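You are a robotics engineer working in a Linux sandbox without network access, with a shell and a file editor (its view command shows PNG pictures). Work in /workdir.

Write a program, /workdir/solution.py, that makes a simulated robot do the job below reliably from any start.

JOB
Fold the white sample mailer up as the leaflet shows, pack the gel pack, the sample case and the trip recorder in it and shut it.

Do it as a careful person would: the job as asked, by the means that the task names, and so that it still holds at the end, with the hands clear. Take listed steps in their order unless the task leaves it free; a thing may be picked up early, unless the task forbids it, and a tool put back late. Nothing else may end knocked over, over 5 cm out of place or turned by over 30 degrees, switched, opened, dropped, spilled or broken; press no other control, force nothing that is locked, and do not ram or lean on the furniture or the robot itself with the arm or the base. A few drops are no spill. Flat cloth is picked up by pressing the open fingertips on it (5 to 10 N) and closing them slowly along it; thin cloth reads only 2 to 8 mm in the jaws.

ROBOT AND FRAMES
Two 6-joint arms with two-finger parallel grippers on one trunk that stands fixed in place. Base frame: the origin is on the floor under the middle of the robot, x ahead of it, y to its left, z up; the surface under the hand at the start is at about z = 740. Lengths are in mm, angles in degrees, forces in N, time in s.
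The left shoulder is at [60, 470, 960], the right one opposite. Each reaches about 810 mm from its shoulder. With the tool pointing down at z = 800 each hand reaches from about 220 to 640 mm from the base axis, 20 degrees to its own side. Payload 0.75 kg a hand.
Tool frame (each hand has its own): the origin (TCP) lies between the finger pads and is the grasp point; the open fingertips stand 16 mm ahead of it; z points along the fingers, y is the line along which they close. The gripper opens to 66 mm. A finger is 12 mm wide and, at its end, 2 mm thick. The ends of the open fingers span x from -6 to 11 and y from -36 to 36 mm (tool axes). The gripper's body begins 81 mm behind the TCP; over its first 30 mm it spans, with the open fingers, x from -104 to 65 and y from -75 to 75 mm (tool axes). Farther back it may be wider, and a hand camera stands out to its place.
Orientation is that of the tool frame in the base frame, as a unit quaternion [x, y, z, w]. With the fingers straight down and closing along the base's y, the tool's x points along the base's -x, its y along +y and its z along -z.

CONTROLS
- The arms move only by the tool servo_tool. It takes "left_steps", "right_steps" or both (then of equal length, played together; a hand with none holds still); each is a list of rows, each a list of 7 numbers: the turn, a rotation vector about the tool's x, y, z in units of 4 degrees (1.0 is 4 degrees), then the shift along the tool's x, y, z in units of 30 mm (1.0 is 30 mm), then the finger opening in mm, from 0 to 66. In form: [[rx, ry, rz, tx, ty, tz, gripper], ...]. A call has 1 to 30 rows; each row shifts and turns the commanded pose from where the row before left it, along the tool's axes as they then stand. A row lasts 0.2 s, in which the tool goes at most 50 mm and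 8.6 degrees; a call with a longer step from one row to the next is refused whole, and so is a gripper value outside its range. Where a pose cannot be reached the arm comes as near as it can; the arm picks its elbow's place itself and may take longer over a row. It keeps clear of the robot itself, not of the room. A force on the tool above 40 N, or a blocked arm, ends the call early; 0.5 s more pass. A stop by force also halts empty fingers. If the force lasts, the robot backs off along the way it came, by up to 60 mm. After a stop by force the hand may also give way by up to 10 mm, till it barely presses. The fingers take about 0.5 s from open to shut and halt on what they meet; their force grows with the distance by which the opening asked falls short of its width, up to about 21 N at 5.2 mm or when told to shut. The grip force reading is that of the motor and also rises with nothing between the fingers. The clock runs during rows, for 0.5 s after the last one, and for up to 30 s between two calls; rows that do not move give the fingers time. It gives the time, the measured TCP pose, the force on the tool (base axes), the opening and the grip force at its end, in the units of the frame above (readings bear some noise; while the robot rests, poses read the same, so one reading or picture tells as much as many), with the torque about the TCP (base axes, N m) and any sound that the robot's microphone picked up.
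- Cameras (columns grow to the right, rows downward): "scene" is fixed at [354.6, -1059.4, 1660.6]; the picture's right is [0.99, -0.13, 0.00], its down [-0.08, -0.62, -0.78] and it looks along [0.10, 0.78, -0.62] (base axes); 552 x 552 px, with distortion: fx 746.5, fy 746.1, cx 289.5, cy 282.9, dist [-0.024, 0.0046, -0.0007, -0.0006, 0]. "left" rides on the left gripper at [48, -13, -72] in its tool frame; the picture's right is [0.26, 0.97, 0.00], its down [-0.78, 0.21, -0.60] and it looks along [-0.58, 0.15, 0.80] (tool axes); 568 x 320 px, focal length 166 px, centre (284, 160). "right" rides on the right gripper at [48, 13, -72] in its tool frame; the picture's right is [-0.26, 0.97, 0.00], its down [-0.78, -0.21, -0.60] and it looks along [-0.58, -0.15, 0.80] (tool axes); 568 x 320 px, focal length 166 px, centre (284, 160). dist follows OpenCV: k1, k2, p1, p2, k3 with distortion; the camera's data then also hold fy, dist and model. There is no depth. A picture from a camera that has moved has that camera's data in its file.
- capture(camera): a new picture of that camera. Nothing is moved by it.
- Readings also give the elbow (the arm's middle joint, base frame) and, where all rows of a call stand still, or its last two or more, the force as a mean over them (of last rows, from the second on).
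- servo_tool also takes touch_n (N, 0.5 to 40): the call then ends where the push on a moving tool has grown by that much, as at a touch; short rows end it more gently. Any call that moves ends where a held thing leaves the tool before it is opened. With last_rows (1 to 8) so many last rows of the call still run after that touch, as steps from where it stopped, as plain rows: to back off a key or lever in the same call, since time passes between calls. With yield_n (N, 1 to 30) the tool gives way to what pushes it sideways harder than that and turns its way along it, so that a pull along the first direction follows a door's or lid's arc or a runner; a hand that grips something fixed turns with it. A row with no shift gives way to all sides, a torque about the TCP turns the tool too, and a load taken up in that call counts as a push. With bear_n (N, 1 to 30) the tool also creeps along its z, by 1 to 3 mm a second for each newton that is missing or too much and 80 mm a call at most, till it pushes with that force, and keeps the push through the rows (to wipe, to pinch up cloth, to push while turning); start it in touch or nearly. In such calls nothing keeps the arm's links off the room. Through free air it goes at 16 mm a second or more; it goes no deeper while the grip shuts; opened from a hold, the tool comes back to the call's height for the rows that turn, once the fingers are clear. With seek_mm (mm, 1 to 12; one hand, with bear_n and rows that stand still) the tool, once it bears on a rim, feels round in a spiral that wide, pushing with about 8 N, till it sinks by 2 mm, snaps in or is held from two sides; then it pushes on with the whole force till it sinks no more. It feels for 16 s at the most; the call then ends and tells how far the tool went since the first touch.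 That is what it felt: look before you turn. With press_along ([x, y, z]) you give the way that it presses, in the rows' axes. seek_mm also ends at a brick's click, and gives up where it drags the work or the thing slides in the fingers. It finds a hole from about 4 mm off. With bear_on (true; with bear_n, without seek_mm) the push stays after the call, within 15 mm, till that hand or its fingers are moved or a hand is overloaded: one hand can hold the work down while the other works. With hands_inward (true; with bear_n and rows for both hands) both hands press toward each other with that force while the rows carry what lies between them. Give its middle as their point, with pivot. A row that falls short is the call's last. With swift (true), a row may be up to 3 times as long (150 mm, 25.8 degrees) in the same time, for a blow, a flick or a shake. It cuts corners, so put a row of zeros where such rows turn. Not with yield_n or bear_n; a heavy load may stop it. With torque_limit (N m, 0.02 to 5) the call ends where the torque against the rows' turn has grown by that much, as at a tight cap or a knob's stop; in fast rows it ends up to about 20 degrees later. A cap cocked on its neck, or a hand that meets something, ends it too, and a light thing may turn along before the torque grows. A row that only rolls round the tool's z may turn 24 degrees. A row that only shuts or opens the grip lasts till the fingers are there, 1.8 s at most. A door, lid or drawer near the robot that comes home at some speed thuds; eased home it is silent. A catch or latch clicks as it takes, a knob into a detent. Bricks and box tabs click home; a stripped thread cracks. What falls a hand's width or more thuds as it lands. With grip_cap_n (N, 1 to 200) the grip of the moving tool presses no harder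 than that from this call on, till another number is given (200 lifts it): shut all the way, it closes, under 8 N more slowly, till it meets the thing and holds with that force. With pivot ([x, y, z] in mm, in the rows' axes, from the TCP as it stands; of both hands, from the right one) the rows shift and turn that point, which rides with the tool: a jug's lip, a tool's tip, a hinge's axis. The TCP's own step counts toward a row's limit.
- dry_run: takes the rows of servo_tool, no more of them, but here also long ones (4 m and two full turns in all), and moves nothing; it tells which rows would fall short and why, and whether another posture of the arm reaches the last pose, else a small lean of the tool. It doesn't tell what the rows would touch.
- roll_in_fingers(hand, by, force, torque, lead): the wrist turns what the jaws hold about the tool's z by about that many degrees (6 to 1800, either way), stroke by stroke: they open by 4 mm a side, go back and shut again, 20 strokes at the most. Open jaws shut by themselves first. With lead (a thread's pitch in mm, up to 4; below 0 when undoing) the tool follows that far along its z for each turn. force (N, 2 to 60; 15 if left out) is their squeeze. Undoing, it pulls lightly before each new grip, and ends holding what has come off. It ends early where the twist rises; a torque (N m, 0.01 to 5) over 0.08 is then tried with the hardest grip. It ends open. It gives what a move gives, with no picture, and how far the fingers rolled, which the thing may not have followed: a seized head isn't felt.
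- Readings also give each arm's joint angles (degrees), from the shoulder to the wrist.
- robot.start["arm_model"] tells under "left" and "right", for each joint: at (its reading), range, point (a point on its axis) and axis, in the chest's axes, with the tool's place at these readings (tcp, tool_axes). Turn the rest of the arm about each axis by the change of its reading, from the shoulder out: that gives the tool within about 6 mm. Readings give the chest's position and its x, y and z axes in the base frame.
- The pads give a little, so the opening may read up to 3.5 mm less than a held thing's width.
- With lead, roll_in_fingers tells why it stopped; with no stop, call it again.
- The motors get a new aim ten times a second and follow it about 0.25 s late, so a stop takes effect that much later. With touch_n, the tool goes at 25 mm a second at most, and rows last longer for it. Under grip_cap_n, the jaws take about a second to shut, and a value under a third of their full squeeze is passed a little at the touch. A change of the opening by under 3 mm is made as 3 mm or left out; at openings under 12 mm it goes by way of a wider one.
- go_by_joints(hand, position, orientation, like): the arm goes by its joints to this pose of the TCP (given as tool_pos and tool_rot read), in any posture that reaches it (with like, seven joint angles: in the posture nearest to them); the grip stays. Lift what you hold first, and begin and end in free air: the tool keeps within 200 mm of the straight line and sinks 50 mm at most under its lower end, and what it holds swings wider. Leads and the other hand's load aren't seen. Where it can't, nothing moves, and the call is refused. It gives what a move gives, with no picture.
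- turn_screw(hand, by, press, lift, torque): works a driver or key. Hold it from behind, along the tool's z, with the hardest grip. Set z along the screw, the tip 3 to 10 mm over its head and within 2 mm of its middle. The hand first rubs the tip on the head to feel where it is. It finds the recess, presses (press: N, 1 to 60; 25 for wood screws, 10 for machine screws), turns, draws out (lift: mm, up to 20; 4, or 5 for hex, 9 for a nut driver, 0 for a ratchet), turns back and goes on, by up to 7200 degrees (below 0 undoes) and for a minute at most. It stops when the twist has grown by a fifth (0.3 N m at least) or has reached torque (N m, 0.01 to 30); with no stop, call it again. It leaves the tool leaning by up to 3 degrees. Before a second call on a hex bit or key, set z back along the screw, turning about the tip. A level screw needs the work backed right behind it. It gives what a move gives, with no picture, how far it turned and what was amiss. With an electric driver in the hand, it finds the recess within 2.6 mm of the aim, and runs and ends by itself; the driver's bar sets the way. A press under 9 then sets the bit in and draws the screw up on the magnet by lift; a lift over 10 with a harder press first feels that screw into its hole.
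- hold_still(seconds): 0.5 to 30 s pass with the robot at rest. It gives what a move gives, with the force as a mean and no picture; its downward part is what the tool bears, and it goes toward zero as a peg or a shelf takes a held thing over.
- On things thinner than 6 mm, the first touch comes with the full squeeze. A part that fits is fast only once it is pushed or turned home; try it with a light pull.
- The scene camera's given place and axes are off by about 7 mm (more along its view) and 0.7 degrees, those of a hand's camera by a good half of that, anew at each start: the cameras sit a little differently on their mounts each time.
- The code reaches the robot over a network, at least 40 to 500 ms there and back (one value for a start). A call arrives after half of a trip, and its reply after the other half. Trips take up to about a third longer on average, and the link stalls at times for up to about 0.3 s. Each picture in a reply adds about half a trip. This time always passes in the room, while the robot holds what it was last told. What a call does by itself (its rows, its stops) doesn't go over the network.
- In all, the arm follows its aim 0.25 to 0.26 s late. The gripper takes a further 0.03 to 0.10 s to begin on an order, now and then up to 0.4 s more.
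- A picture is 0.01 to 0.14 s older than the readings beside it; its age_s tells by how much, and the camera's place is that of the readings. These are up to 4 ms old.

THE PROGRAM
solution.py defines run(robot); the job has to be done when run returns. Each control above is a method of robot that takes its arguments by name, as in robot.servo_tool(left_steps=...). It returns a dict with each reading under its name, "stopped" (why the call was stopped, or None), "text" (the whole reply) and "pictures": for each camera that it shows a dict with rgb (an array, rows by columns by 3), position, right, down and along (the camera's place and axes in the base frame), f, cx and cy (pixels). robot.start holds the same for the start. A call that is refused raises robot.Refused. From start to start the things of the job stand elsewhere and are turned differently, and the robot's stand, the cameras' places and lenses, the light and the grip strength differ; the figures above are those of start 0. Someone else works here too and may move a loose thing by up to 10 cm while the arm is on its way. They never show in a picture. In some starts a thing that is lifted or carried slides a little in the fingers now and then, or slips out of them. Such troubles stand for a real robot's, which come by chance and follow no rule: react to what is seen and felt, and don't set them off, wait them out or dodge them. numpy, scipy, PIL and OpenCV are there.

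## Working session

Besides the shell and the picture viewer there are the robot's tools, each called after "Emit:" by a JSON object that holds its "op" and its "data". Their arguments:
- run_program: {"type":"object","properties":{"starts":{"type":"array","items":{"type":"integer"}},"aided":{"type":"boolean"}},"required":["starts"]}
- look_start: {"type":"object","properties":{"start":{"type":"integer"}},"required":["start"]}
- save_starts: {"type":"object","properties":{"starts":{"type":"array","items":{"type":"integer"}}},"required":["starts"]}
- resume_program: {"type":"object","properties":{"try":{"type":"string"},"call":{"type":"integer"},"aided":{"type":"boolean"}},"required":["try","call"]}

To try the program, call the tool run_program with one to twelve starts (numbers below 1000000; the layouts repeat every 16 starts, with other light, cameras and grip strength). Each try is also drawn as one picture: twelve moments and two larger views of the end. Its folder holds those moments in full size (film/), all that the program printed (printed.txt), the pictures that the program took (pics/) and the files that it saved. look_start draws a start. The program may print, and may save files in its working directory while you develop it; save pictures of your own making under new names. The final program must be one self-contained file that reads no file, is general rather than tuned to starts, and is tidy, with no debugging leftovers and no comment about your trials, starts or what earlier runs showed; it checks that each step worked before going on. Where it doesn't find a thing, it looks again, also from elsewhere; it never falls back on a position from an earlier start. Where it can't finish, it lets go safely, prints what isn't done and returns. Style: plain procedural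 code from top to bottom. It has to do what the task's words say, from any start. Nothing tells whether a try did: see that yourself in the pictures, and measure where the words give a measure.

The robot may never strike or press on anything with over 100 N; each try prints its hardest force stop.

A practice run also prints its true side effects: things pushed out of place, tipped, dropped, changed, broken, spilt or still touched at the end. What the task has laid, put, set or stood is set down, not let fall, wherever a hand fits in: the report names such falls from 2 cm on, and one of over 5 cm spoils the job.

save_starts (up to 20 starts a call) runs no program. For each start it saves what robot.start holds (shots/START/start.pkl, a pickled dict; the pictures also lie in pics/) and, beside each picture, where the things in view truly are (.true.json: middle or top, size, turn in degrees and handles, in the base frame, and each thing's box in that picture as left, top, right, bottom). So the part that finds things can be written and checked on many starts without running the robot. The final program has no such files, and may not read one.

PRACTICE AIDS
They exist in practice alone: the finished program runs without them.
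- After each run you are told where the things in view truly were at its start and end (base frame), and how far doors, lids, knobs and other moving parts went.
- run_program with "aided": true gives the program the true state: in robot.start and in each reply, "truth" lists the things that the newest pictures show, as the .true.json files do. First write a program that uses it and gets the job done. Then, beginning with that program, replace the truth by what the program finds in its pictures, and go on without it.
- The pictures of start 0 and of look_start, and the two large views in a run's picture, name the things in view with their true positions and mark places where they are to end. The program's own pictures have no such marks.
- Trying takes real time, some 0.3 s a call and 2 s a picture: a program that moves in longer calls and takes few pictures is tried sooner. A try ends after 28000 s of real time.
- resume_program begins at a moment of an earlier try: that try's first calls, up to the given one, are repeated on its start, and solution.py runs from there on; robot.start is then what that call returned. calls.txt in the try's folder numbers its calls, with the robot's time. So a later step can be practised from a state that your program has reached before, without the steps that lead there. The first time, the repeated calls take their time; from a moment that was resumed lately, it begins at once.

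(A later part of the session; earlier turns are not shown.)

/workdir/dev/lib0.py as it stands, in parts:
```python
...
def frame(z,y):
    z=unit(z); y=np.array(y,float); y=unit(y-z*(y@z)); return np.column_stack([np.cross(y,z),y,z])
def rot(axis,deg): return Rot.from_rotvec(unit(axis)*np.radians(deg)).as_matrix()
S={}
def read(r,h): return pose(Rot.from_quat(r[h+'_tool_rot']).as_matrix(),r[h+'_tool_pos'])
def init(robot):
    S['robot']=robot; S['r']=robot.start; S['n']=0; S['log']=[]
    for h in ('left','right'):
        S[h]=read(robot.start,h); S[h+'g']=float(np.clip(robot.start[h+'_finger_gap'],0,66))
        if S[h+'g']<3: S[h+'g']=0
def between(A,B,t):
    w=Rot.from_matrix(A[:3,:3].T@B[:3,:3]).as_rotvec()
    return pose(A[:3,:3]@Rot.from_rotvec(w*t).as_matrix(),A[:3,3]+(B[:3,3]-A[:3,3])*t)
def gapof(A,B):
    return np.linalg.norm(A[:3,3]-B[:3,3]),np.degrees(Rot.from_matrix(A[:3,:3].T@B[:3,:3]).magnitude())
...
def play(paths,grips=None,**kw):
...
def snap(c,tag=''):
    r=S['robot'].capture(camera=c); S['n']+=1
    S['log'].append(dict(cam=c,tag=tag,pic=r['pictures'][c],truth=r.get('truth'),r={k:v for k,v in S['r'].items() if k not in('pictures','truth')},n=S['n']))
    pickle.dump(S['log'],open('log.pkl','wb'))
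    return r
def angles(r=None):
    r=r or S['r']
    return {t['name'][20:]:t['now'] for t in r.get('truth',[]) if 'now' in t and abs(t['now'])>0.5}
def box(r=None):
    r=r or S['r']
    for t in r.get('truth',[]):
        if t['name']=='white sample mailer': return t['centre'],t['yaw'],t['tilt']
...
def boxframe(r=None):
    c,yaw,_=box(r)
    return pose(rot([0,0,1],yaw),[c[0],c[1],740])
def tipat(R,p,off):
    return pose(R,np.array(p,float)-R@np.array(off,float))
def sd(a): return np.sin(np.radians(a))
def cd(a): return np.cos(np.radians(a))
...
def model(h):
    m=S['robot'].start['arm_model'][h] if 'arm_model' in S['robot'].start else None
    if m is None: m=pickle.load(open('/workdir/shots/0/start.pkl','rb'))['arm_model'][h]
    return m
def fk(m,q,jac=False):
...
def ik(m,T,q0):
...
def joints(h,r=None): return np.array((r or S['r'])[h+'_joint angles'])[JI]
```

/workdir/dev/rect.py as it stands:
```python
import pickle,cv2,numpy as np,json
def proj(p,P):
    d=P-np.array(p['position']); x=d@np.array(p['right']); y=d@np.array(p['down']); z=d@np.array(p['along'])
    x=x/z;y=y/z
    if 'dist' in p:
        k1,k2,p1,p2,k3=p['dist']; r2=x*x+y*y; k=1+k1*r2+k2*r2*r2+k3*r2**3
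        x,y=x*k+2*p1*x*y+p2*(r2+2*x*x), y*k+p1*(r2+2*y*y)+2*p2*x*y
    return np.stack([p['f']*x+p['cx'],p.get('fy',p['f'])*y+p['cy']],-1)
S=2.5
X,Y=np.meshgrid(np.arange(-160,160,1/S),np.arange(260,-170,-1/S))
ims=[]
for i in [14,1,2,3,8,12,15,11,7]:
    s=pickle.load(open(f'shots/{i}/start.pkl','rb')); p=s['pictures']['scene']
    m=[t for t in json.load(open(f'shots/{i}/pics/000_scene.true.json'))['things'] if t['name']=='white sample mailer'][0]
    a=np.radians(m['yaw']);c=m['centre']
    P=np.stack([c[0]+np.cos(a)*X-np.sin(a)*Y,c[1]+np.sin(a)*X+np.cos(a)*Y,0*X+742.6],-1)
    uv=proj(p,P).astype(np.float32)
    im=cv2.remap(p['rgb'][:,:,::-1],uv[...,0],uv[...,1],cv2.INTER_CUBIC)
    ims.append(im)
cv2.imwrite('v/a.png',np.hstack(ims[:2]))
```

```bash
cd /workdir; cat > dev/an.py <<'E'
exec(open('dev/lib0.py').read())
import glob
np.set_printoptions(precision=2)
for d in sorted(glob.glob('runs/*'))[-2:]:
    rec,M=pickle.load(open(d+'/rec.pkl','rb'))
    for g in range(6):
        rs=rec[g*10:g*10+10]; h=rs[0]['h']
        E=np.array([r['qc']-r['qm'] for r in rs]); Sg=np.sign([r['qc']-r['q0'] for r in rs])
        up=np.array([E[Sg[:,j]>0,j].mean() for j in range(6)]); dn=np.array([E[Sg[:,j]<0,j].mean() for j in range(6)])
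        res=E-np.where(Sg>0,up,dn)
        print(h,rs[0]['q'],'band',(up-dn)/2,'bias',(up+dn)/2,'sd',res.std(0))
    for h in M:
        tau=[];E=[]
        for r in rec:
            if r['h']==h:
                T,J=fk(M[h],r['qm'],True); J=J*180/np.pi
                tau.append(J[:3].T@np.array(r['F'])/1000+J[3:].T@np.array(r['M'])); E.append(r['qc']-r['qm'])
        tau=np.array(tau);E=np.array(E)
        print(h,'Nm/deg',np.array([np.polyfit(E[:,j],tau[:,j],1) for j in range(6)]).T, 'q-qm',np.mean([r['q']-r['qm'] for r in rec if r['h']==h],0))
E
python3 dev/an.py
```

```text
left [ 53.9  21.4 120.4  13.   10.9  32.7] band [ 0.17  0.72  0.48  0.25  0.09 -0.24] bias [-0.07 -0.11  0.   -0.56 -0.25  0.26] sd [0.08 0.06 0.14 0.58 0.2  0.67]
left [ 53.   29.7 109.5 123.8   9.6 -83.9] band [ 0.18  0.82  0.53 -0.18  0.16  0.04] bias [-0.18 -0.27 -0.09  0.27  0.16 -0.52] sd [0.05 0.04 0.1  1.27 0.14 1.21]
left [ 40.8  10.  130.2  -1.3  45.9  35.4] band [0.13 0.61 0.48 0.2  0.21 0.19] bias [-0.13 -0.04  0.01 -0.55 -0.09  0.26] sd [0.07 0.07 0.13 0.16 0.16 0.25]
right [ 50.   21.4 115.5  17.8  11.5  31.8] band [ 0.15  0.7   0.44 -0.    0.26  0.01] bias [-0.03 -0.13  0.07  0.57 -0.2  -0.66] sd [0.05 0.05 0.13 0.57 0.23 0.62]
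right [ 51.9  28.4 106.1 124.    8.5 -83.8] band [0.1  0.82 0.42 0.3  0.18 0.12] bias [-0.04 -0.34  0.08  0.33  0.35 -0.36] sd [0.06 0.05 0.08 1.08 0.16 1.11]
right [ 36.8   9.8 130.6   2.8  41.4  40.4] band [0.17 0.58 0.49 0.2  0.23 0.08] bias [-0.08  0.03  0.07 -0.27 -0.17 -0.03] sd [0.1  0.05 0.07 0.15 0.14 0.19]
left Nm/deg [[-0.43 -2.16 -3.07  0.    0.24 -0.01]
 [-0.09  0.18 -0.11 -0.02 -0.08 -0.02]] q-qm [-0.01  0.01  0.01  0.09  0.01 -0.08]
right Nm/deg [[-0.17 -2.   -3.58 -0.02  0.03  0.01]
 [-0.03  0.24  0.36 -0.01 -0.05 -0.  ]] q-qm [ 0.03 -0.   -0.   -0.05 -0.01  0.06]
left [ 53.9  21.5 120.6  12.3  10.6  33.3] band [ 0.11  0.67  0.44 -0.55  0.25  0.44] bias [ 0.02 -0.16  0.   -0.42 -0.1   0.24] sd [0.06 0.06 0.08 0.54 0.16 0.85]
left [ 52.9  29.8 109.8 124.2   9.9 -84. ] band [ 0.11  0.75  0.34 -0.74  0.23  0.45] bias [ 0.01 -0.29 -0.07  0.14  0.03 -0.69] sd [0.07 0.06 0.09 1.07 0.23 1.31]
left [ 40.7  10.1 130.1  -1.3  45.9  35.6] band [0.16 0.54 0.45 0.15 0.22 0.01] bias [-0.01  0.01 -0.05 -0.49  0.06  0.32] sd [0.07 0.04 0.09 0.12 0.22 0.14]
right [ 50.   21.5 115.5  16.6  11.3  32.9] band [ 0.11  0.7   0.31  0.22  0.28 -0.04] bias [ 0.   -0.2   0.14  0.93 -0.32 -0.8 ] sd [0.05 0.07 0.13 0.51 0.21 0.61]
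right [ 52.1  28.6 105.9 126.3   8.2 -86.2] band [ 0.13  0.79  0.37 -0.12  0.28 -0.24] bias [ 0.03 -0.44  0.15  0.47  0.27 -0.3 ] sd [0.11 0.04 0.04 1.17 0.14 1.19]
right [ 36.6   9.7 130.9   2.7  41.3  40.1] band [0.18 0.59 0.28 0.3  0.2  0.09] bias [-0.09 -0.02  0.05  0.04 -0.13 -0.14] sd [0.11 0.09 0.08 0.13 0.11 0.23]
left Nm/deg [[-0.35 -2.34 -3.76  0.   -0.29 -0.02]
 [-0.01  0.27  0.05  0.01 -0.03  0.  ]] q-qm [-0.02  0.01 -0.01  0.02 -0.01 -0.06]
right Nm/deg [[-0.54 -2.02 -3.74 -0.   -0.06 -0.02]
 [-0.11 -0.03  0.4   0.   -0.08 -0.  ]] q-qm [ 0.01  0.    0.02 -0.01 -0.02  0.04]
```

```bash
cd /workdir; cat >> dev/lib0.py <<'E'
BAND=np.array([0.14,0.68,0.43,0.2,0.22,0.1]); KP=np.array([0.75,2.2,3.5,0.17,0.65,0.18]); BIAS=np.array([0,-0.15,0,0,0,0])
def ff(h,Ts,Fs=None):
    m=model(h); q,_=ik(m,read(S['r'],h),joints(h)); out=[]
    sg=S.setdefault(h+'sg',np.zeros(6))
    for i,T in enumerate(Ts):
        q1,e=ik(m,T,q)
        if e>0.5: print('IK err',h,e,T[:3,3])
        d=q1-(q if i or h+'qd' not in S else S[h+'qd'])
        sg=np.clip(sg+d/0.08,-1,1)
        q=q1; qc=q+BAND*sg+BIAS
        C,J=fk(m,q,True)
        if Fs is not None: qc=qc+(J[:3].T@np.array(Fs[i],float))*180/np.pi/1000/KP
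        out.append(T@np.linalg.inv(C)@fk(m,qc))
    S[h+'sg']=sg; S[h+'qd']=q; S[h+'d']=Ts[-1]
    return out
def go(goals,grips=None,F=None,step=20,turn=5,**kw):
    n=1; F=F or {}
    A={h:S.get(h+'d',S[h]) for h in goals}
    for h,T in goals.items():
        d,a=gapof(A[h],T); n=max(n,int(np.ceil(d/step)),int(np.ceil(a/turn)))
    return play({h:ff(h,[between(A[h],T,(i+1)/n) for i in range(n)],[F[h]]*n if h in F else None) for h,T in goals.items()},grips,**kw)
def tip(h,B,off):
    return (np.linalg.inv(B)@read(S['r'],h)@np.r_[off,1])[:3]
def sh(h,B,off,tag=''):
    r=S['r']; print(S['n'],tag,h[0],'want',(np.linalg.inv(B)@S[h+'d']@np.r_[off,1])[:3],'at',tip(h,B,off),'F',B[:3,:3].T@np.array(r[h+'_wrist_force']),box(),angles())
def touch(h,B,R,xy,off,z0=14):
    go({h:B@tipat(R,[xy[0],xy[1],z0],off)})
    go({h:B@tipat(R,[xy[0],xy[1],-10],off)},step=4)
    z=tip(h,B,off)[2]; sh(h,B,off,'touch')
    return z
E
cat > dev/e.py <<'E'
def run(robot):
    init(robot)
    B=boxframe(); Q=B[:3,:3]
    Rr=frame([-sd(15),0,-cd(15)],[1,0,0])
    if (Q@Rr)[0,0]>0: Rr=Rr@rot([0,0,1],180)
    o=[0,0,16]
    go({'right':B@tipat(Rr,[20,0,60],o)},{'right':0})
    z=touch('right',B,Rr,[20,0],o)
    go({'right':B@tipat(Rr,[20,0,z],o)},F={'right':[0,0,-15]}); sh('right',B,o)
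    e=75
    Rl=frame([cd(e),0,-sd(e)],[0,0,-1])
    if (Q@Rl)[0,0]>0: Rl=Rl@rot([0,0,1],180)
    sy=1 if Rl[2,1]<0 else -1
    off=[2,33*sy,16]
    go({'left':B@tipat(Rl,[-150,0,60],off)}); print(S['r']['left_joint angles'])
    z=touch('left',B,Rl,[-150,0],off)
    go({'left':B@tipat(Rl,[-150,0,z],off)},F={'left':[0,0,-1]}); sh('left',B,off)
    for x in range(-147,-123,3):
        go({'left':B@tipat(Rl,[x,0,z],off)},F={'left':[0,0,-1]}); sh('left',B,off)
    snap('left')
    x0=tip('left',B,off)[0]
    for a in [0,4,8,12,16,20,25,30,35,40,45,50,60,70,80,90,100,110,120]:
        r_=43
        go({'left':B@tipat(Rl,[x0+43-r_*cd(a),0,z+r_*sd(a)-max(0,a-50)*0.3],off)},F={'left':Q@np.array([4*cd(a),0,-4*sd(a)])*(a<55)}); sh('left',B,off,a)
        if a in(25,50,90): snap('left')
    go({'left':B@tipat(Rl,[-125,0,30],off)},step=5); sh('left',B,off)
    go({'left':B@tipat(Rl,[-150,0,60],off)}); sh('left',B,off)
    for i in range(2):
        S['r']=robot.hold_still(seconds=10); sh('left',B,off)
    snap('left');snap('scene')
E
cat dev/lib0.py dev/e.py > solution.py
```

```text
(no output)
```

Emit:
{"op": "run_program", "data": {"starts": [1], "aided": true}}

```text
start 1: the program ran to its end; ended at 64 s after 45 calls; force stops 1, the hardest at 40 N; side effects: mailer is still touched; picture: runs/007_start1/film.png
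truly, at the start (base frame, mm): white sample mailer middle [312.0, -12.0, 741.0], turned -83.0 degrees; gel pack middle [385.0, 304.0, 751.0], turned 100.0 degrees; white sample mailer inside top [313.0, -11.0, 743.0], turned -83.0 degrees; sample case middle [434.0, -217.0, 752.0], turned 81.0 degrees; trip recorder middle [324.0, -229.0, 749.0], turned -121.0 degrees; white sample mailer right side middle [326.0, -124.0, 741.0], turned to 0.0 degrees (shut 90.0, open 0.0); white sample mailer right front ear middle [246.0, -134.0, 741.0], turned to -0.0 degrees (shut 90.0, open 0.0); white sample mailer right back ear middle [403.0, -114.0, 741.0], turned to 0.0 degrees (shut 90.0, open 0.0); white sample mailer front wall middle [234.0, -21.0, 741.0], turned to -0.0 degrees (shut 90.0, open 0.0); white sample mailer left side middle [298.0, 101.0, 741.0], turned to 0.0 degrees (shut 90.0, open 0.0); white sample mailer back wall middle [389.0, -2.0, 741.0], turned to -0.0 degrees (shut 90.0, open 0.0); white sample mailer right lid wing middle [477.0, -94.0, 741.0], turned to 0.0 degrees (shut 90.0, open 0.0); white sample mailer left front ear middle [218.0, 91.0, 741.0], turned to -0.0 degrees (shut 90.0, open 0.0); white sample mailer wall top middle [209.0, -24.0, 741.0], turned to -0.0 degrees (shut 90.0, open 0.0); white sample mailer inner wall middle [185.0, -27.0, 741.0], turned to -0.0 degrees (shut 90.0, open 0.0); white sample mailer left back ear middle [375.0, 110.0, 741.0], turned to 0.0 degrees (shut 90.0, open 0.0)
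truly, at the end (base frame, mm): white sample mailer middle [324.0, -25.0, 741.0], turned -84.0 degrees; gel pack middle [385.0, 304.0, 751.0], turned 100.0 degrees; white sample mailer inside top [325.0, -25.0, 743.0], turned -84.0 degrees; sample case middle [434.0, -217.0, 752.0], turned 81.0 degrees; trip recorder middle [324.0, -229.0, 749.0], turned -121.0 degrees; white sample mailer front wall middle [246.0, -34.0, 742.0], turned to 0.0 degrees (shut 90.0, open 0.0); white sample mailer back wall middle [401.0, -17.0, 741.0], turned to 0.0 degrees (shut 90.0, open 0.0); white sample mailer left side middle [311.0, 87.0, 742.0], turned to 0.9 degrees (shut 90.0, open 0.0); white sample mailer right side middle [336.0, -138.0, 742.0], turned to 0.3 degrees (shut 90.0, open 0.0); white sample mailer wall top middle [221.0, -37.0, 742.0], turned to -0.0 degrees (shut 90.0, open 0.0); white sample mailer left front ear middle [231.0, 78.0, 742.0], turned to 0.0 degrees (shut 90.0, open 0.0); white sample mailer right front ear middle [256.0, -147.0, 742.0], turned to 0.2 degrees (shut 90.0, open 0.0); white sample mailer right back ear middle [413.0, -129.0, 742.0], turned to 0.3 degrees (shut 90.0, open 0.0); white sample mailer left back ear middle [388.0, 96.0, 742.0], turned to 0.3 degrees (shut 90.0, open 0.0); white sample mailer inner wall middle [197.0, -40.0, 742.0], turned to -0.0 degrees (shut 90.0, open 0.0); white sample mailer lid middle [474.0, -8.0, 741.0], turned to -0.0 degrees (shut 90.0, open 0.0)
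truly, parts that move: white sample mailer right side turns from 90 (shut) to 0 (open) degrees: 0 at the start, 0 to 0.4 on the way, 0.3 at the end; white sample mailer right front ear turns from 90 (shut) to 0 (open) degrees: -0 at the start, -0 to 0.2 on the way, 0.2 at the end; white sample mailer right back ear turns from 90 (shut) to 0 (open) degrees: 0 at the start, 0 to 0.3 on the way, 0.3 at the end; white sample mailer front wall turns from 90 (shut) to 0 (open) degrees: -0 at the start, -0 to 0.1 on the way, 0 at the end; white sample mailer left side turns from 90 (shut) to 0 (open) degrees: 0 at the start, 0 to 3.4 on the way, 0.9 at the end; white sample mailer back wall turns from 90 (shut) to 0 (open) degrees: -0 at the start, -0 to 0.3 on the way, 0 at the end; white sample mailer right lid wing turns from 90 (shut) to 0 (open) degrees: 0 at the start, 0 to 0 on the way, 0 at the end; white sample mailer left front ear turns from 90 (shut) to 0 (open) degrees: -0 at the start, -0 to -0 on the way, 0 at the end
6] ([313.0, -13.0, 741.0], -83.0, 0) {'left side': 1.0}
24 25 l want [-134.    -0.    18.5] at [-126.    -7.5   18.6] F [-1.3  0.5 -6.9] ([313.0, -13.0, 741.0], -83.0, 0) {'left side': 1.0}
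26 30 l want [-132.3    0.    21.8] at [-126.    -7.7   20.8] F [-0.6 -0.2 -7.4] ([313.0, -13.0, 741.0], -83.0, 0) {'left side': 1.0}
27 35 l want [-130.3    0.    25. ] at [-124.8   -7.3   23.5] F [ 0.5  0.  -7.1] ([313.0, -13.0, 741.0], -83.0, 0) {'left side': 1.0}
28 40 l want [-128.     0.    27.9] at [-123.5   -6.8   25.4] F [-0.6 -1.  -6.9] ([313.0, -13.0, 741.0], -83.0, 0) {'left side': 1.0}
29 45 l want [-125.4    0.    30.7] at [-121.2   -6.1   28.5] F [-2.5 -0.8 -6. ] ([313.0, -13.0, 741.0], -83.0, 0) {'left side': 1.0}
30 50 l want [-122.7   -0.    33.2] at [-120.3   -6.9   29.7] F [-1.3 -0.2 -6.2] ([313.0, -13.0, 741.0], -83.0, 0) {'left side': 1.0}
32 60 l want [-116.5   -0.    34.5] at [-115.3   -3.6   34.4] F [-8.9 -5.7  1.1] ([313.0, -13.0, 741.0], -83.0, 0) {'left side': 1.0}
33 70 l want [-109.7    0.    34.7] at [-110.3   -1.3   34.5] F [-9.4 -4.7  2.1] ([313.0, -13.0, 741.0], -83.0, 0) {'left side': 1.0}
34 80 l want [-102.5    0.    33.6] at [-105.6   -0.4   33.3] F [-16.   -5.8   5.5] ([313.0, -13.0, 741.0], -83.0, 0) {'left side': 1.0}
35 90 l want [-95.    0.   31.3] at [-103.8    3.4   31.2] F [-25.1  -7.5   8.5] ([313.0, -14.0, 741.0], -83.0, 0) {'left side': 1.0}
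37 100 l want [-87.6   0.   27.6] at [-100.3    7.8   28. ] F [-31.2  -9.3  11.7] ([315.0, -18.0, 741.0], -83.0, 0) {'left side': 1.0}
STOP stopped in row 1 (left hand): the force on the tool passed its limit at 40 N (the readings are from after the stop) (hand on the other arm); the commanded pose is now the measured one
38 110 l want [-80.3  -0.   22.7] at [-96.7  14.2  25.2] F [ 2.7  2.  -0.7] ([320.0, -23.0, 741.0], -83.0, 0) {'left side': 1.0}
39 120 l want [-73.5   0.   16.5] at [-86.8  18.8  19.6] F [-27.7  -4.7  14. ] ([327.0, -30.0, 741.0], -83.0, 0) {'left side': 1.0}
40  l want [-125.    0.   30.] at [-123.3   -2.4   29.3] F [11.5  5.4 -4.9] ([324.0, -26.0, 741.0], -84.0, 0) {'left side': 1.0}
41  l want [-150.   -0.   60.] at [-149.2   -1.9   59.5] F [ 9.   4.4 -4.3] ([324.0, -26.0, 741.0], -84.0, 0) {'left side': 1.0}
41  l want [-150.   -0.   60.] at [-151.    -2.7   60.3] F [ 5.3  2.9 -4.5] ([324.0, -26.0, 741.0], -84.0, 0) {'left side': 0.9}
41  l want [-150.   -0.   60.] at [-151.1   -2.5   61.1] F [ 3.8  2.  -3.6] ([324.0, -25.0, 741.0], -84.0, 0) {'left side': 0.9}
```

```bash
cd /workdir; head -28 $(ls -d runs/* | tail -1)/printed.txt
```

```text
3 touch r want [ 20.   0. -10.] at [12.7  5.9  7.5] F [11.8 -8.8 25. ] ([316.0, -4.0, 741.0], -83.0, 0) {}
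4  r want [20.   0.   7.5] at [17.7  2.9  7.2] F [-13.3   9.5  18.5] ([314.0, -9.0, 741.0], -83.0, 0) {}
[53.0, 21.1, 0.0, 110.9, 13.1, 35.8, 50.3]
7 touch l want [-150.   -0.  -10.] at [-150.7   -1.     0.3] F [-15.   -6.7  29.1] ([313.0, -10.0, 741.0], -83.0, 0) {}
8  l want [-150.    -0.     0.3] at [-150.7   -1.2    0.2] F [ 4.7  4.  -5.1] ([313.0, -10.0, 741.0], -83.0, 0) {}
9  l want [-147.     0.     0.3] at [-150.3   -1.6    0.3] F [-11.7  -5.6   8.6] ([313.0, -10.0, 741.0], -83.0, 0) {}
10  l want [-144.    -0.     0.3] at [-148.2   -0.8    0.6] F [-10.3  -5.7   4.7] ([313.0, -10.0, 741.0], -83.0, 0) {}
11  l want [-141.    -0.     0.3] at [-145.8   -0.2    0.4] F [-13.3  -5.8  11.4] ([313.0, -10.0, 741.0], -83.0, 0) {}
12  l want [-138.     0.     0.3] at [-142.8    0.6    0.4] F [-13.3  -4.5  10.6] ([313.0, -10.0, 741.0], -83.0, 0) {}
13  l want [-135.     0.     0.3] at [-140.1    1.1    0.5] F [-13.5  -5.2  10.1] ([313.0, -10.0, 741.0], -83.0, 0) {}
14  l want [-132.    -0.     0.3] at [-139.2    1.6    0.5] F [-17.5  -6.3  12.1] ([313.0, -11.0, 741.0], -83.0, 0) {}
15  l want [-129.    -0.     0.3] at [-138.6    1.8    0.2] F [-19.6  -7.4  15.7] ([313.0, -11.0, 741.0], -83.0, 0) {}
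16  l want [-126.    -0.     0.3] at [-138.     1.9    0.2] F [-22.3  -7.3  16.7] ([313.0, -12.0, 741.0], -83.0, 0) {}
18 0 l want [-138.    -0.     0.3] at [-137.3    1.7    0.2] F [ 3.3  7.8 -6.5] ([313.0, -12.0, 741.0], -83.0, 0) {}
19 4 l want [-137.9   -0.     3.3] at [-137.     1.3    2.6] F [ 2.5  4.9 -8.9] ([313.0, -12.0, 741.0], -83.0, 0) {'left side': 3.4}
20 8 l want [-137.6    0.     6.3] at [-130.6   -7.7    7.4] F [-1.  -0.3 -6.9] ([313.0, -13.0, 741.0], -83.0, 0) {'left side': 1.0}
21 12 l want [-137.1    0.     9.2] at [-128.6   -6.3   11.7] F [-0.9 -0.3 -6.8] ([313.0, -13.0, 741.0], -83.0, 0) {'left side': 1.0}
22 16 l want [-136.4    0.    12.1] at [-127.5   -6.9   13.7] F [-0.5  0.3 -6.7] ([313.0, -13.0, 741.0], -83.0, 0) {'left side': 1.0}
23 20 l want [-135.4    0.    15. ] at [-127.2   -7.    15.1] F [-0.8 -0.  -7.6] ([313.0, -13.0, 741.0], -83.0, 0) {'left side': 1.0}
24 25 l want [-134.    -0.    18.5] at [-126.    -7.5   18.6] F [-1.3  0.5 -6.9] ([313.0, -13.0, 741.0], -83.0, 0) {'left side': 1.0}
26 30 l want [-132.3    0.    21.8] at [-126.    -7.7   20.8] F [-0.6 -0.2 -7.4] ([313.0, -13.0, 741.0], -83.0, 0) {'left side': 1.0}
27 35 l want [-130.3    0.    25. ] at [-124.8   -7.3   23.5] F [ 0.5  0.  -7.1] ([313.0, -13.0, 741.0], -83.0, 0) {'left side': 1.0}
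28 40 l want [-128.     0.    27.9] at [-123.5   -6.8   25.4] F [-0.6 -1.  -6.9] ([313.0, -13.0, 741.0], -83.0, 0) {'left side': 1.0}
29 45 l want [-125.4    0.    30.7] at [-121.2   -6.1   28.5] F [-2.5 -0.8 -6. ] ([313.0, -13.0, 741.0], -83.0, 0) {'left side': 1.0}
30 50 l want [-122.7   -0.    33.2] at [-120.3   -6.9   29.7] F [-1.3 -0.2 -6.2] ([313.0, -13.0, 741.0], -83.0, 0) {'left side': 1.0}
32 60 l want [-116.5   -0.    34.5] at [-115.3   -3.6   34.4] F [-8.9 -5.7  1.1] ([313.0, -13.0, 741.0], -83.0, 0) {'left side': 1.0}
33 70 l want [-109.7    0.    34.7] at [-110.3   -1.3   34.5] F [-9.4 -4.7  2.1] ([313.0, -13.0, 741.0], -83.0, 0) {'left side': 1.0}
34 80 l want [-102.5    0.    33.6] at [-105.6   -0.4   33.3] F [-16.   -5.8   5.5] ([313.0, -13.0, 741.0], -83.0, 0) {'left side': 1.0}
```

```bash
cd /workdir; cat > dev/rect2.py <<'E'
exec(open('dev/rect.py').read().split('S=2.5')[0])
import sys
S=0.45
Yb,Xb=np.meshgrid(np.arange(450,-450,-1/S),np.arange(850,50,-1/S))
ims=[]
for i in range(16):
    s=pickle.load(open(f'shots/{i}/start.pkl','rb')); p=s['pictures']['scene']
    P=np.stack([Xb,Yb,0*Xb+740],-1)
    uv=proj(p,P).astype(np.float32)
    im=cv2.remap(p['rgb'][:,:,::-1],uv[...,0],uv[...,1],cv2.INTER_LINEAR)
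    im=(255*(im/255.)**0.6).astype(np.uint8)
    for x in range(100,850,100):
        v=int((850-x)*S); im[v,::6]=(0,255,255); cv2.putText(im,str(x),(0,v),0,0.35,(0,255,255),1)
    im[::6,int(450*S)]=(0,255,255)
    cv2.putText(im,str(i),(360,25),0,0.8,(0,0,255),2)
    ims.append(im)
cv2.imwrite('v/a.png',np.vstack([np.hstack(ims[i:i+4]) for i in range(0,16,4)]))
E
python3 dev/rect2.py
```

```text
(no output)
```

View /workdir/v/a.png

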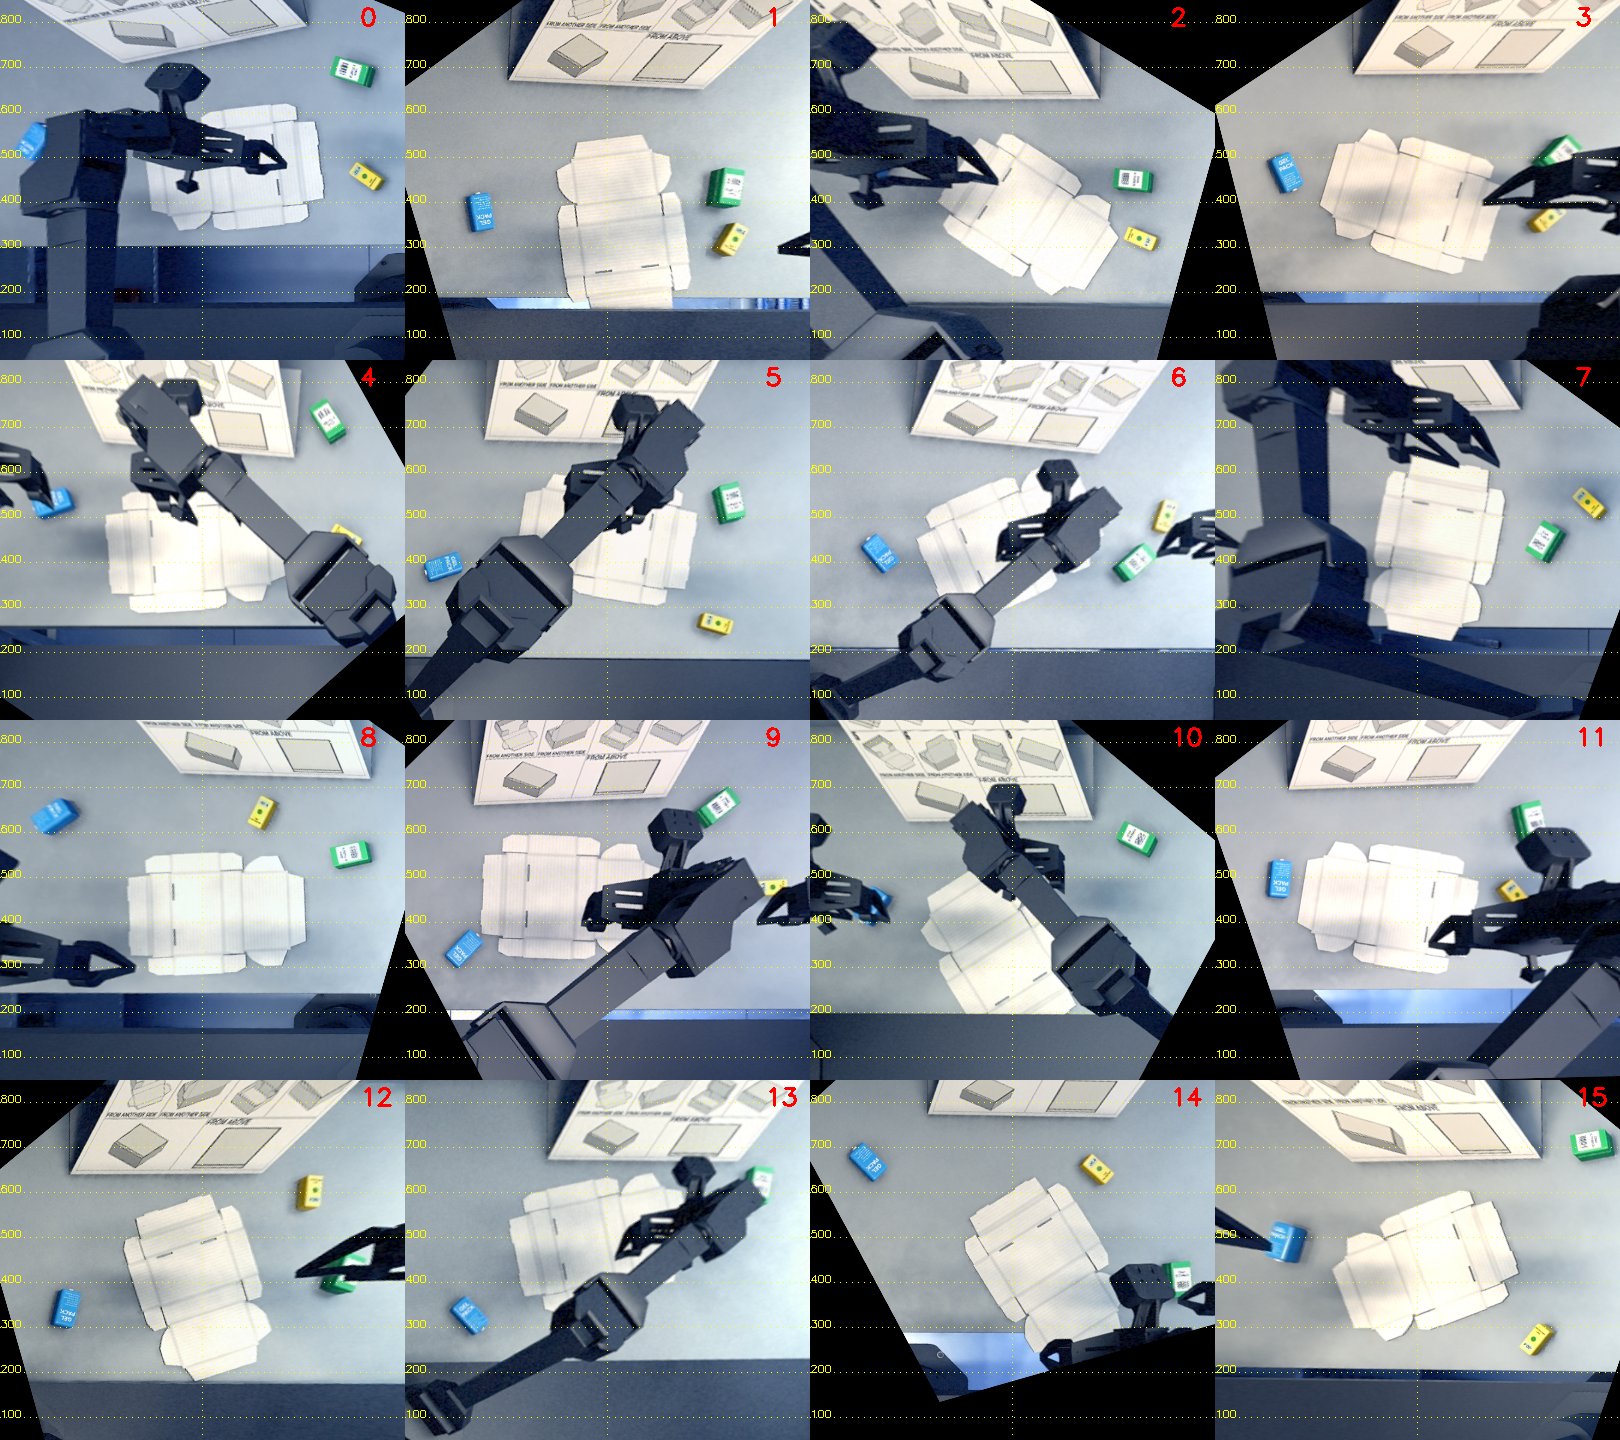

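```bash
cd /workdir; cat >> dev/lib0.py <<'E'
def touch(h,B,R,xy,off,z0=12):
    go({h:B@tipat(R,[xy[0],xy[1],z0],off)})
    z=z0
    while z>-15:
        z-=2.5
        go({h:B@tipat(R,[xy[0],xy[1],z],off)})
        if tip(h,B,off)[2]-z>2.5: break
    z=tip(h,B,off)[2]
    return z
def logtau(h):
    r=S['r']; m=model(h)
    qm,_=ik(m,read(r,h),joints(h)); qc,_=ik(m,S[h],qm)
    T,J=fk(m,qm,True); J=J*180/np.pi
    S.setdefault('tau',[]).append((h,qc-qm,J[:3].T@np.array(r[h+'_wrist_force'])/1000+J[3:].T@np.array(r[h+'_torque'])))
    pickle.dump(S['tau'],open('tau.pkl','wb'))
def sh(h,B,off,tag=''):
    r=S['r']; logtau(h)
    print(S['n'],tag,h[0],'w',(np.linalg.inv(B)@S[h+'d']@np.r_[off,1])[:3],'at',tip(h,B,off),'F',B[:3,:3].T@np.array(r[h+'_wrist_force']),box()[0][:2],angles())
E
cat > dev/e.py <<'E'
def run(robot):
    init(robot)
    B=boxframe(); Q=B[:3,:3]
    Rr=frame([-sd(30),0,-cd(30)],[1,0,0])
    if (Q@Rr)[0,0]>0: Rr=Rr@rot([0,0,1],180)
    o=[0,0,16]
    go({'right':B@tipat(Rr,[30,0,60],o)},{'right':0})
    z=touch('right',B,Rr,[30,0],o,16)
    go({'right':B@tipat(Rr,[30,0,z],o)},F={'right':[0,0,-20]}); sh('right',B,o)
    for e,N,H in ((40,8,10),(40,8,20)):
        B=boxframe()
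        Rl=frame([cd(e),0,-sd(e)],[0,0,-1])
        if (Q@Rl)[0,0]>0: Rl=Rl@rot([0,0,1],180)
        sy=1 if Rl[2,1]<0 else -1
        off=[2,33*sy,16]
        go({'left':B@tipat(Rl,[-150,0,40],off)})
        z=touch('left',B,Rl,[-146,0],off)
        for x in range(-144,-123,2):
            go({'left':B@tipat(Rl,[x,0,z],off)}); sh('left',B,off)
            if x-tip('left',B,off)[0]>4: break
        x0=tip('left',B,off)[0]
        go({'left':B@tipat(Rl,[x0+4,0,z],off)},F={'left':Q@np.array([N,0,0])}); sh('left',B,off,'pre')
        for hgt in np.arange(2.5,H+1,2.5):
            a=np.degrees(np.arcsin(hgt/43))
            go({'left':B@tipat(Rl,[x0+4+43-43*cd(a),0,z+hgt],off)},F={'left':Q@np.array([N*cd(a),0,-N*sd(a)*0.5])}); sh('left',B,off,int(a))
        snap('left')
        go({'left':B@tipat(Rl,[x0-15,0,z+hgt],off)}); sh('left',B,off,'back')
        S['r']=robot.hold_still(seconds=5); sh('left',B,off)
        snap('left')
E
cat dev/lib0.py dev/e.py > solution.py
```

```text
(no output)
```

Emit:
{"op": "run_program", "data": {"starts": [1], "aided": true}}

```text
start 1: the program ran to its end; ended at 66 s after 62 calls; force stops 0; side effects: mailer is still touched; picture: runs/008_start1/film.png
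truly, at the start (base frame, mm): white sample mailer middle [312.0, -12.0, 741.0], turned -83.0 degrees; gel pack middle [385.0, 304.0, 751.0], turned 100.0 degrees; white sample mailer inside top [313.0, -11.0, 743.0], turned -83.0 degrees; sample case middle [434.0, -217.0, 752.0], turned 81.0 degrees; trip recorder middle [324.0, -229.0, 749.0], turned -121.0 degrees; white sample mailer right side middle [326.0, -124.0, 741.0], turned to 0.0 degrees (shut 90.0, open 0.0); white sample mailer right front ear middle [246.0, -134.0, 741.0], turned to -0.0 degrees (shut 90.0, open 0.0); white sample mailer right back ear middle [403.0, -114.0, 741.0], turned to 0.0 degrees (shut 90.0, open 0.0); white sample mailer front wall middle [234.0, -21.0, 741.0], turned to -0.0 degrees (shut 90.0, open 0.0); white sample mailer left side middle [298.0, 101.0, 741.0], turned to 0.0 degrees (shut 90.0, open 0.0); white sample mailer back wall middle [389.0, -2.0, 741.0], turned to -0.0 degrees (shut 90.0, open 0.0); white sample mailer right lid wing middle [477.0, -94.0, 741.0], turned to 0.0 degrees (shut 90.0, open 0.0); white sample mailer left front ear middle [218.0, 91.0, 741.0], turned to -0.0 degrees (shut 90.0, open 0.0); white sample mailer wall top middle [209.0, -24.0, 741.0], turned to -0.0 degrees (shut 90.0, open 0.0); white sample mailer inner wall middle [185.0, -27.0, 741.0], turned to -0.0 degrees (shut 90.0, open 0.0); white sample mailer left back ear middle [375.0, 110.0, 741.0], turned to 0.0 degrees (shut 90.0, open 0.0)
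truly, at the end (base frame, mm): white sample mailer middle [313.0, -15.0, 741.0], turned -83.0 degrees; gel pack middle [385.0, 304.0, 751.0], turned 100.0 degrees; white sample mailer inside top [315.0, -14.0, 743.0], turned -83.0 degrees; sample case middle [434.0, -217.0, 752.0], turned 81.0 degrees; trip recorder middle [324.0, -229.0, 749.0], turned -121.0 degrees; white sample mailer left side middle [300.0, 98.0, 744.0], turned to 5.6 degrees (shut 90.0, open 0.0); white sample mailer right side middle [326.0, -127.0, 741.0], turned to 0.1 degrees (shut 90.0, open 0.0); white sample mailer front wall middle [235.0, -24.0, 742.0], turned to 0.0 degrees (shut 90.0, open 0.0); white sample mailer back wall middle [391.0, -5.0, 741.0], turned to 0.1 degrees (shut 90.0, open 0.0); white sample mailer left front ear middle [220.0, 88.0, 744.0], turned to 0.1 degrees (shut 90.0, open 0.0); white sample mailer left back ear middle [377.0, 107.0, 744.0], turned to 0.2 degrees (shut 90.0, open 0.0); white sample mailer wall top middle [211.0, -27.0, 742.0], turned to -0.0 degrees (shut 90.0, open 0.0); white sample mailer right front ear middle [247.0, -136.0, 742.0], turned to 0.0 degrees (shut 90.0, open 0.0); white sample mailer right back ear middle [404.0, -118.0, 742.0], turned to 0.1 degrees (shut 90.0, open 0.0); white sample mailer inner wall middle [187.0, -30.0, 742.0], turned to -0.0 degrees (shut 90.0, open 0.0); white sample mailer lid middle [463.0, 3.0, 742.0], turned to -0.0 degrees (shut 90.0, open 0.0)
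truly, parts that move: white sample mailer right side turns from 90 (shut) to 0 (open) degrees: 0 at the start, 0 to 0.1 on the way, 0.1 at the end; white sample mailer right front ear turns from 90 (shut) to 0 (open) degrees: -0 at the start, -0 to -0 on the way, 0 at the end; white sample mailer right back ear turns from 90 (shut) to 0 (open) degrees: 0 at the start, 0 to 0.1 on the way, 0.1 at the end; white sample mailer front wall turns from 90 (shut) to 0 (open) degrees: -0 at the start, -0 to -0 on the way, 0 at the end; white sample mailer left side turns from 90 (shut) to 0 (open) degrees: 0 at the start, -0.1 to 23 on the way, 5.6 at the end; white sample mailer back wall turns from 90 (shut) to 0 (open) degrees: -0 at the start, -0 to 0.1 on the way, 0.1 at the end; white sample mailer right lid wing turns from 90 (shut) to 0 (open) degrees: 0 at the start, 0 to 0 on the way, 0 at the end; white sample mailer left front ear turns from 90 (shut) to 0 (open) degrees: -0 at the start, -0 to 0.1 on the way, 0.1 at the end
 4.7 -10.9] [313.0, -13.0] {'left side': 6.8}
28 13 l w [-125.2   -0.    14.6] at [-127.9    0.    11.8] F [-10.9   4.1 -10. ] [313.0, -13.0] {'left side': 9.2}
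30 back l w [-145.4   -0.    14.6] at [-142.5   -1.3   15.9] F [ 6.6  4.7 -8.9] [313.0, -13.0] {}
30  l w [-145.4   -0.    14.6] at [-143.1   -2.    16.7] F [ 4.7  1.9 -8.3] [313.0, -13.0] {}
39  l w [-144.    0.    4.] at [-143.    -1.2    5.2] F [-2.9 -0.7 -8.1] [313.0, -13.0] {}
40  l w [-142.    0.    4.] at [-141.1   -1.2    5.4] F [-5.3 -2.6 -0.1] [313.0, -13.0] {}
41  l w [-140.    0.    4.] at [-140.    -1.4    4.5] F [-6.  -3.4  5.8] [313.0, -13.0] {}
42  l w [-138.   -0.    4.] at [-136.9   -1.     5.1] F [-5.5 -3.6  4.6] [313.0, -13.0] {}
43  l w [-136.   -0.    4.] at [-135.2   -0.6    5.5] F [-7.  -4.7  6.1] [313.0, -13.0] {}
44  l w [-134.    0.    4.] at [-133.2   -0.9    5.2] F [-5.9 -4.6  5.2] [313.0, -13.0] {}
45  l w [-132.    0.    4.] at [-131.8   -0.5    5.5] F [-5.4 -4.   4.4] [313.0, -13.0] {}
46  l w [-130.    0.    4.] at [-131.5   -0.4    5.2] F [-10.   -6.5   7.8] [313.0, -13.0] {}
47  l w [-128.    0.    4.] at [-131.4   -0.3    5. ] F [-17.4  -8.5  13.7] [313.0, -13.0] {}
48  l w [-126.    0.    4.] at [-131.2   -0.2    4.9] F [-19.2  -9.9  15.7] [313.0, -13.0] {}
49 pre l w [-127.2    0.     4. ] at [-130.6    0.3    5.1] F [-16.5   0.5   2.4] [313.0, -14.0] {}
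50 3 l w [-127.1    0.     6.5] at [-130.5    0.2    5.2] F [-12.    3.3  -8.4] [313.0, -14.0] {}
51 6 l w [-126.9    0.     9. ] at [-130.2    0.1    7.6] F [-10.7   3.8 -11.7] [313.0, -14.0] {'left side': 3.6}
52 10 l w [-126.5   -0.    11.5] at [-130.     0.1    8.9] F [-11.4   4.2 -11.9] [313.0, -14.0] {'left side': 5.3}
53 13 l w [-126.    0.   14.] at [-129.5    0.1   12.7] F [-11.3   2.7 -10.5] [313.0, -14.0] {'left side': 10.6}
54 16 l w [-125.3   -0.    16.5] at [-128.9   -0.3   14.7] F [-12.6   2.2 -10.5] [313.0, -14.0] {'left side': 13.0}
55 20 l w [-124.5    0.    19. ] at [-128.1   -0.2   16.4] F [-14.8   0.2  -8.7] [313.0, -14.0] {'left side': 15.7}
56 24 l w [-123.5    0.    21.5] at [-127.9   -0.1   17. ] F [-17.2  -0.   -8.5] [313.0, -14.0] {'left side': 16.6}
57 27 l w [-122.3    0.    24. ] at [-126.4   -0.1   21. ] F [-17.7  -1.3  -6.2] [313.0, -14.0] {'left side': 22.3}
59 back l w [-146.2   -0.    24. ] at [-144.6   -1.4   25.5] F [ 6.3  5.  -8.9] [313.0, -15.0] {'left side': 5.6}
59  l w [-146.2   -0.    24. ] at [-145.7   -2.2   26.2] F [ 5.5  3.1 -7.6] [313.0, -15.0] {'left side': 5.6}
```

```bash
cd /workdir; head -22 $(ls -d runs/* | tail -1)/printed.txt
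```

```text
7  r w [30.   0.   8.6] at [28.2  2.6  7.8] F [-7.9  3.6 28. ] [313.0, -10.0] {}
14  l w [-144.    -0.     4.6] at [-142.9   -1.5    5.5] F [-2.4 -0.2 -6.3] [312.0, -10.0] {}
15  l w [-142.    -0.     4.6] at [-140.9   -1.     6.5] F [-4.1 -3.4  2.2] [312.0, -10.0] {}
16  l w [-140.    -0.     4.6] at [-139.5   -1.3    5.6] F [-5. -4.  5.] [312.0, -10.0] {}
17  l w [-138.    -0.     4.6] at [-137.    -0.2    5.6] F [-6.7 -4.2  4.9] [312.0, -10.0] {}
18  l w [-136.    -0.     4.6] at [-135.4   -0.7    5.4] F [-5.2 -3.4  4.1] [312.0, -10.0] {}
19  l w [-134.     0.     4.6] at [-132.6   -0.8    5.9] F [-6.1 -4.5  4.3] [312.0, -10.0] {}
20  l w [-132.    -0.     4.6] at [-131.1   -0.8    5.5] F [-6.3 -3.9  4.6] [312.0, -10.0] {}
21  l w [-130.    -0.     4.6] at [-130.8   -0.7    5.3] F [-10.6  -4.9   7.6] [312.0, -10.0] {}
22  l w [-128.    -0.     4.6] at [-130.7   -0.7    5.2] F [-14.9  -8.1  11.5] [312.0, -11.0] {}
23  l w [-126.    -0.     4.6] at [-130.4   -0.5    5.2] F [-19.2  -8.7  14.6] [312.0, -11.0] {}
24 pre l w [-126.4   -0.     4.6] at [-129.5   -0.2    5.3] F [-22.4  -3.2   4.5] [313.0, -12.0] {}
25 3 l w [-126.3   -0.     7.1] at [-129.    -0.3    5.5] F [-12.6   2.4 -10.8] [313.0, -12.0] {'left side': 0.6}
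26 6 l w [-126.1   -0.     9.6] at [-128.6   -0.1    6.4] F [-11.4   4.1 -12.3] [313.0, -13.0] {'left side': 1.9}
27 10 l w [-125.7   -0.    12.1] at [-128.3   -0.4   10.2] F [-10.2   4.7 -10.9] [313.0, -13.0] {'left side': 6.8}
28 13 l w [-125.2   -0.    14.6] at [-127.9    0.    11.8] F [-10.9   4.1 -10. ] [313.0, -13.0] {'left side': 9.2}
30 back l w [-145.4   -0.    14.6] at [-142.5   -1.3   15.9] F [ 6.6  4.7 -8.9] [313.0, -13.0] {}
30  l w [-145.4   -0.    14.6] at [-143.1   -2.    16.7] F [ 4.7  1.9 -8.3] [313.0, -13.0] {}
39  l w [-144.    0.    4.] at [-143.    -1.2    5.2] F [-2.9 -0.7 -8.1] [313.0, -13.0] {}
40  l w [-142.    0.    4.] at [-141.1   -1.2    5.4] F [-5.3 -2.6 -0.1] [313.0, -13.0] {}
41  l w [-140.    0.    4.] at [-140.    -1.4    4.5] F [-6.  -3.4  5.8] [313.0, -13.0] {}
42  l w [-138.   -0.    4.] at [-136.9   -1.     5.1] F [-5.5 -3.6  4.6] [313.0, -13.0] {}
```

```bash
cd /workdir; cat > dev/e.py <<'E'
def run(robot):
    init(robot)
    B=boxframe(); Q=B[:3,:3]
    Rr=frame([-sd(35),0,-cd(35)],[1,0,0])
    if (Q@Rr)[0,0]>0: Rr=Rr@rot([0,0,1],180)
    o=[0,0,16]
    go({'right':B@tipat(Rr,[50,0,60],o)},{'right':0})
    z=touch('right',B,Rr,[50,0],o,16)
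    go({'right':B@tipat(Rr,[50,0,z],o)},F={'right':[0,0,-20]})
    e,N,H=40,8,25
    B=boxframe()
    Rl=frame([cd(e),0,-sd(e)],[0,0,-1])
    if (Q@Rl)[0,0]>0: Rl=Rl@rot([0,0,1],180)
    sy=1 if Rl[2,1]<0 else -1
    off=[2,33*sy,16]
    go({'left':B@tipat(Rl,[-150,0,40],off)})
    z=touch('left',B,Rl,[-140,0],off)
    for x in range(-138,-123,2):
        go({'left':B@tipat(Rl,[x,0,z],off)})
        if x-tip('left',B,off)[0]>4: break
    x0=tip('left',B,off)[0]
    go({'left':B@tipat(Rl,[x0+4,0,z],off)},F={'left':Q@np.array([N,0,0])})
    for hgt in np.arange(2.5,H+1,2.5):
        a=np.degrees(np.arcsin(hgt/43))
        go({'left':B@tipat(Rl,[x0+4+43-43*cd(a),0,z+hgt],off)},F={'left':Q@np.array([N*cd(a),0,-N*sd(a)*0.5])})
    sh('left',B,off)
    go({'left':B@tipat(Rl,[x0-15,0,z+hgt],off)}); sh('left',B,off,'back')
    go({'left':B@tipat(Rl,[x0-10,0,z+1],off)})
    go({'left':B@tipat(Rl,[x0+14,0,z+1],off)},step=4); sh('left',B,off,'under')
    r_=28; a0=5
    for A in (45,70,95,115,135):
        for a in range(a0,A+1,5):
            go({'left':B@tipat(Rl,[x0+43-r_*cd(a),0,z+r_*sd(a)],off)})
        sh('left',B,off,A); snap('left')
        a0=A-45+5
        for a in range(A-10,A-50,-10):
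            go({'left':B@tipat(Rl,[x0+43-r_*cd(a),0,z+r_*sd(a)],off)})
        sh('left',B,off,'back')
        S['r']=robot.hold_still(seconds=10); sh('left',B,off)
    go({'left':B@tipat(Rl,[-140,0,40],off)})
    for i in range(3):
        S['r']=robot.hold_still(seconds=30); sh('left',B,off)
    snap('left');snap('scene')
E
cat dev/lib0.py dev/e.py > solution.py
```

```text
(no output)
```

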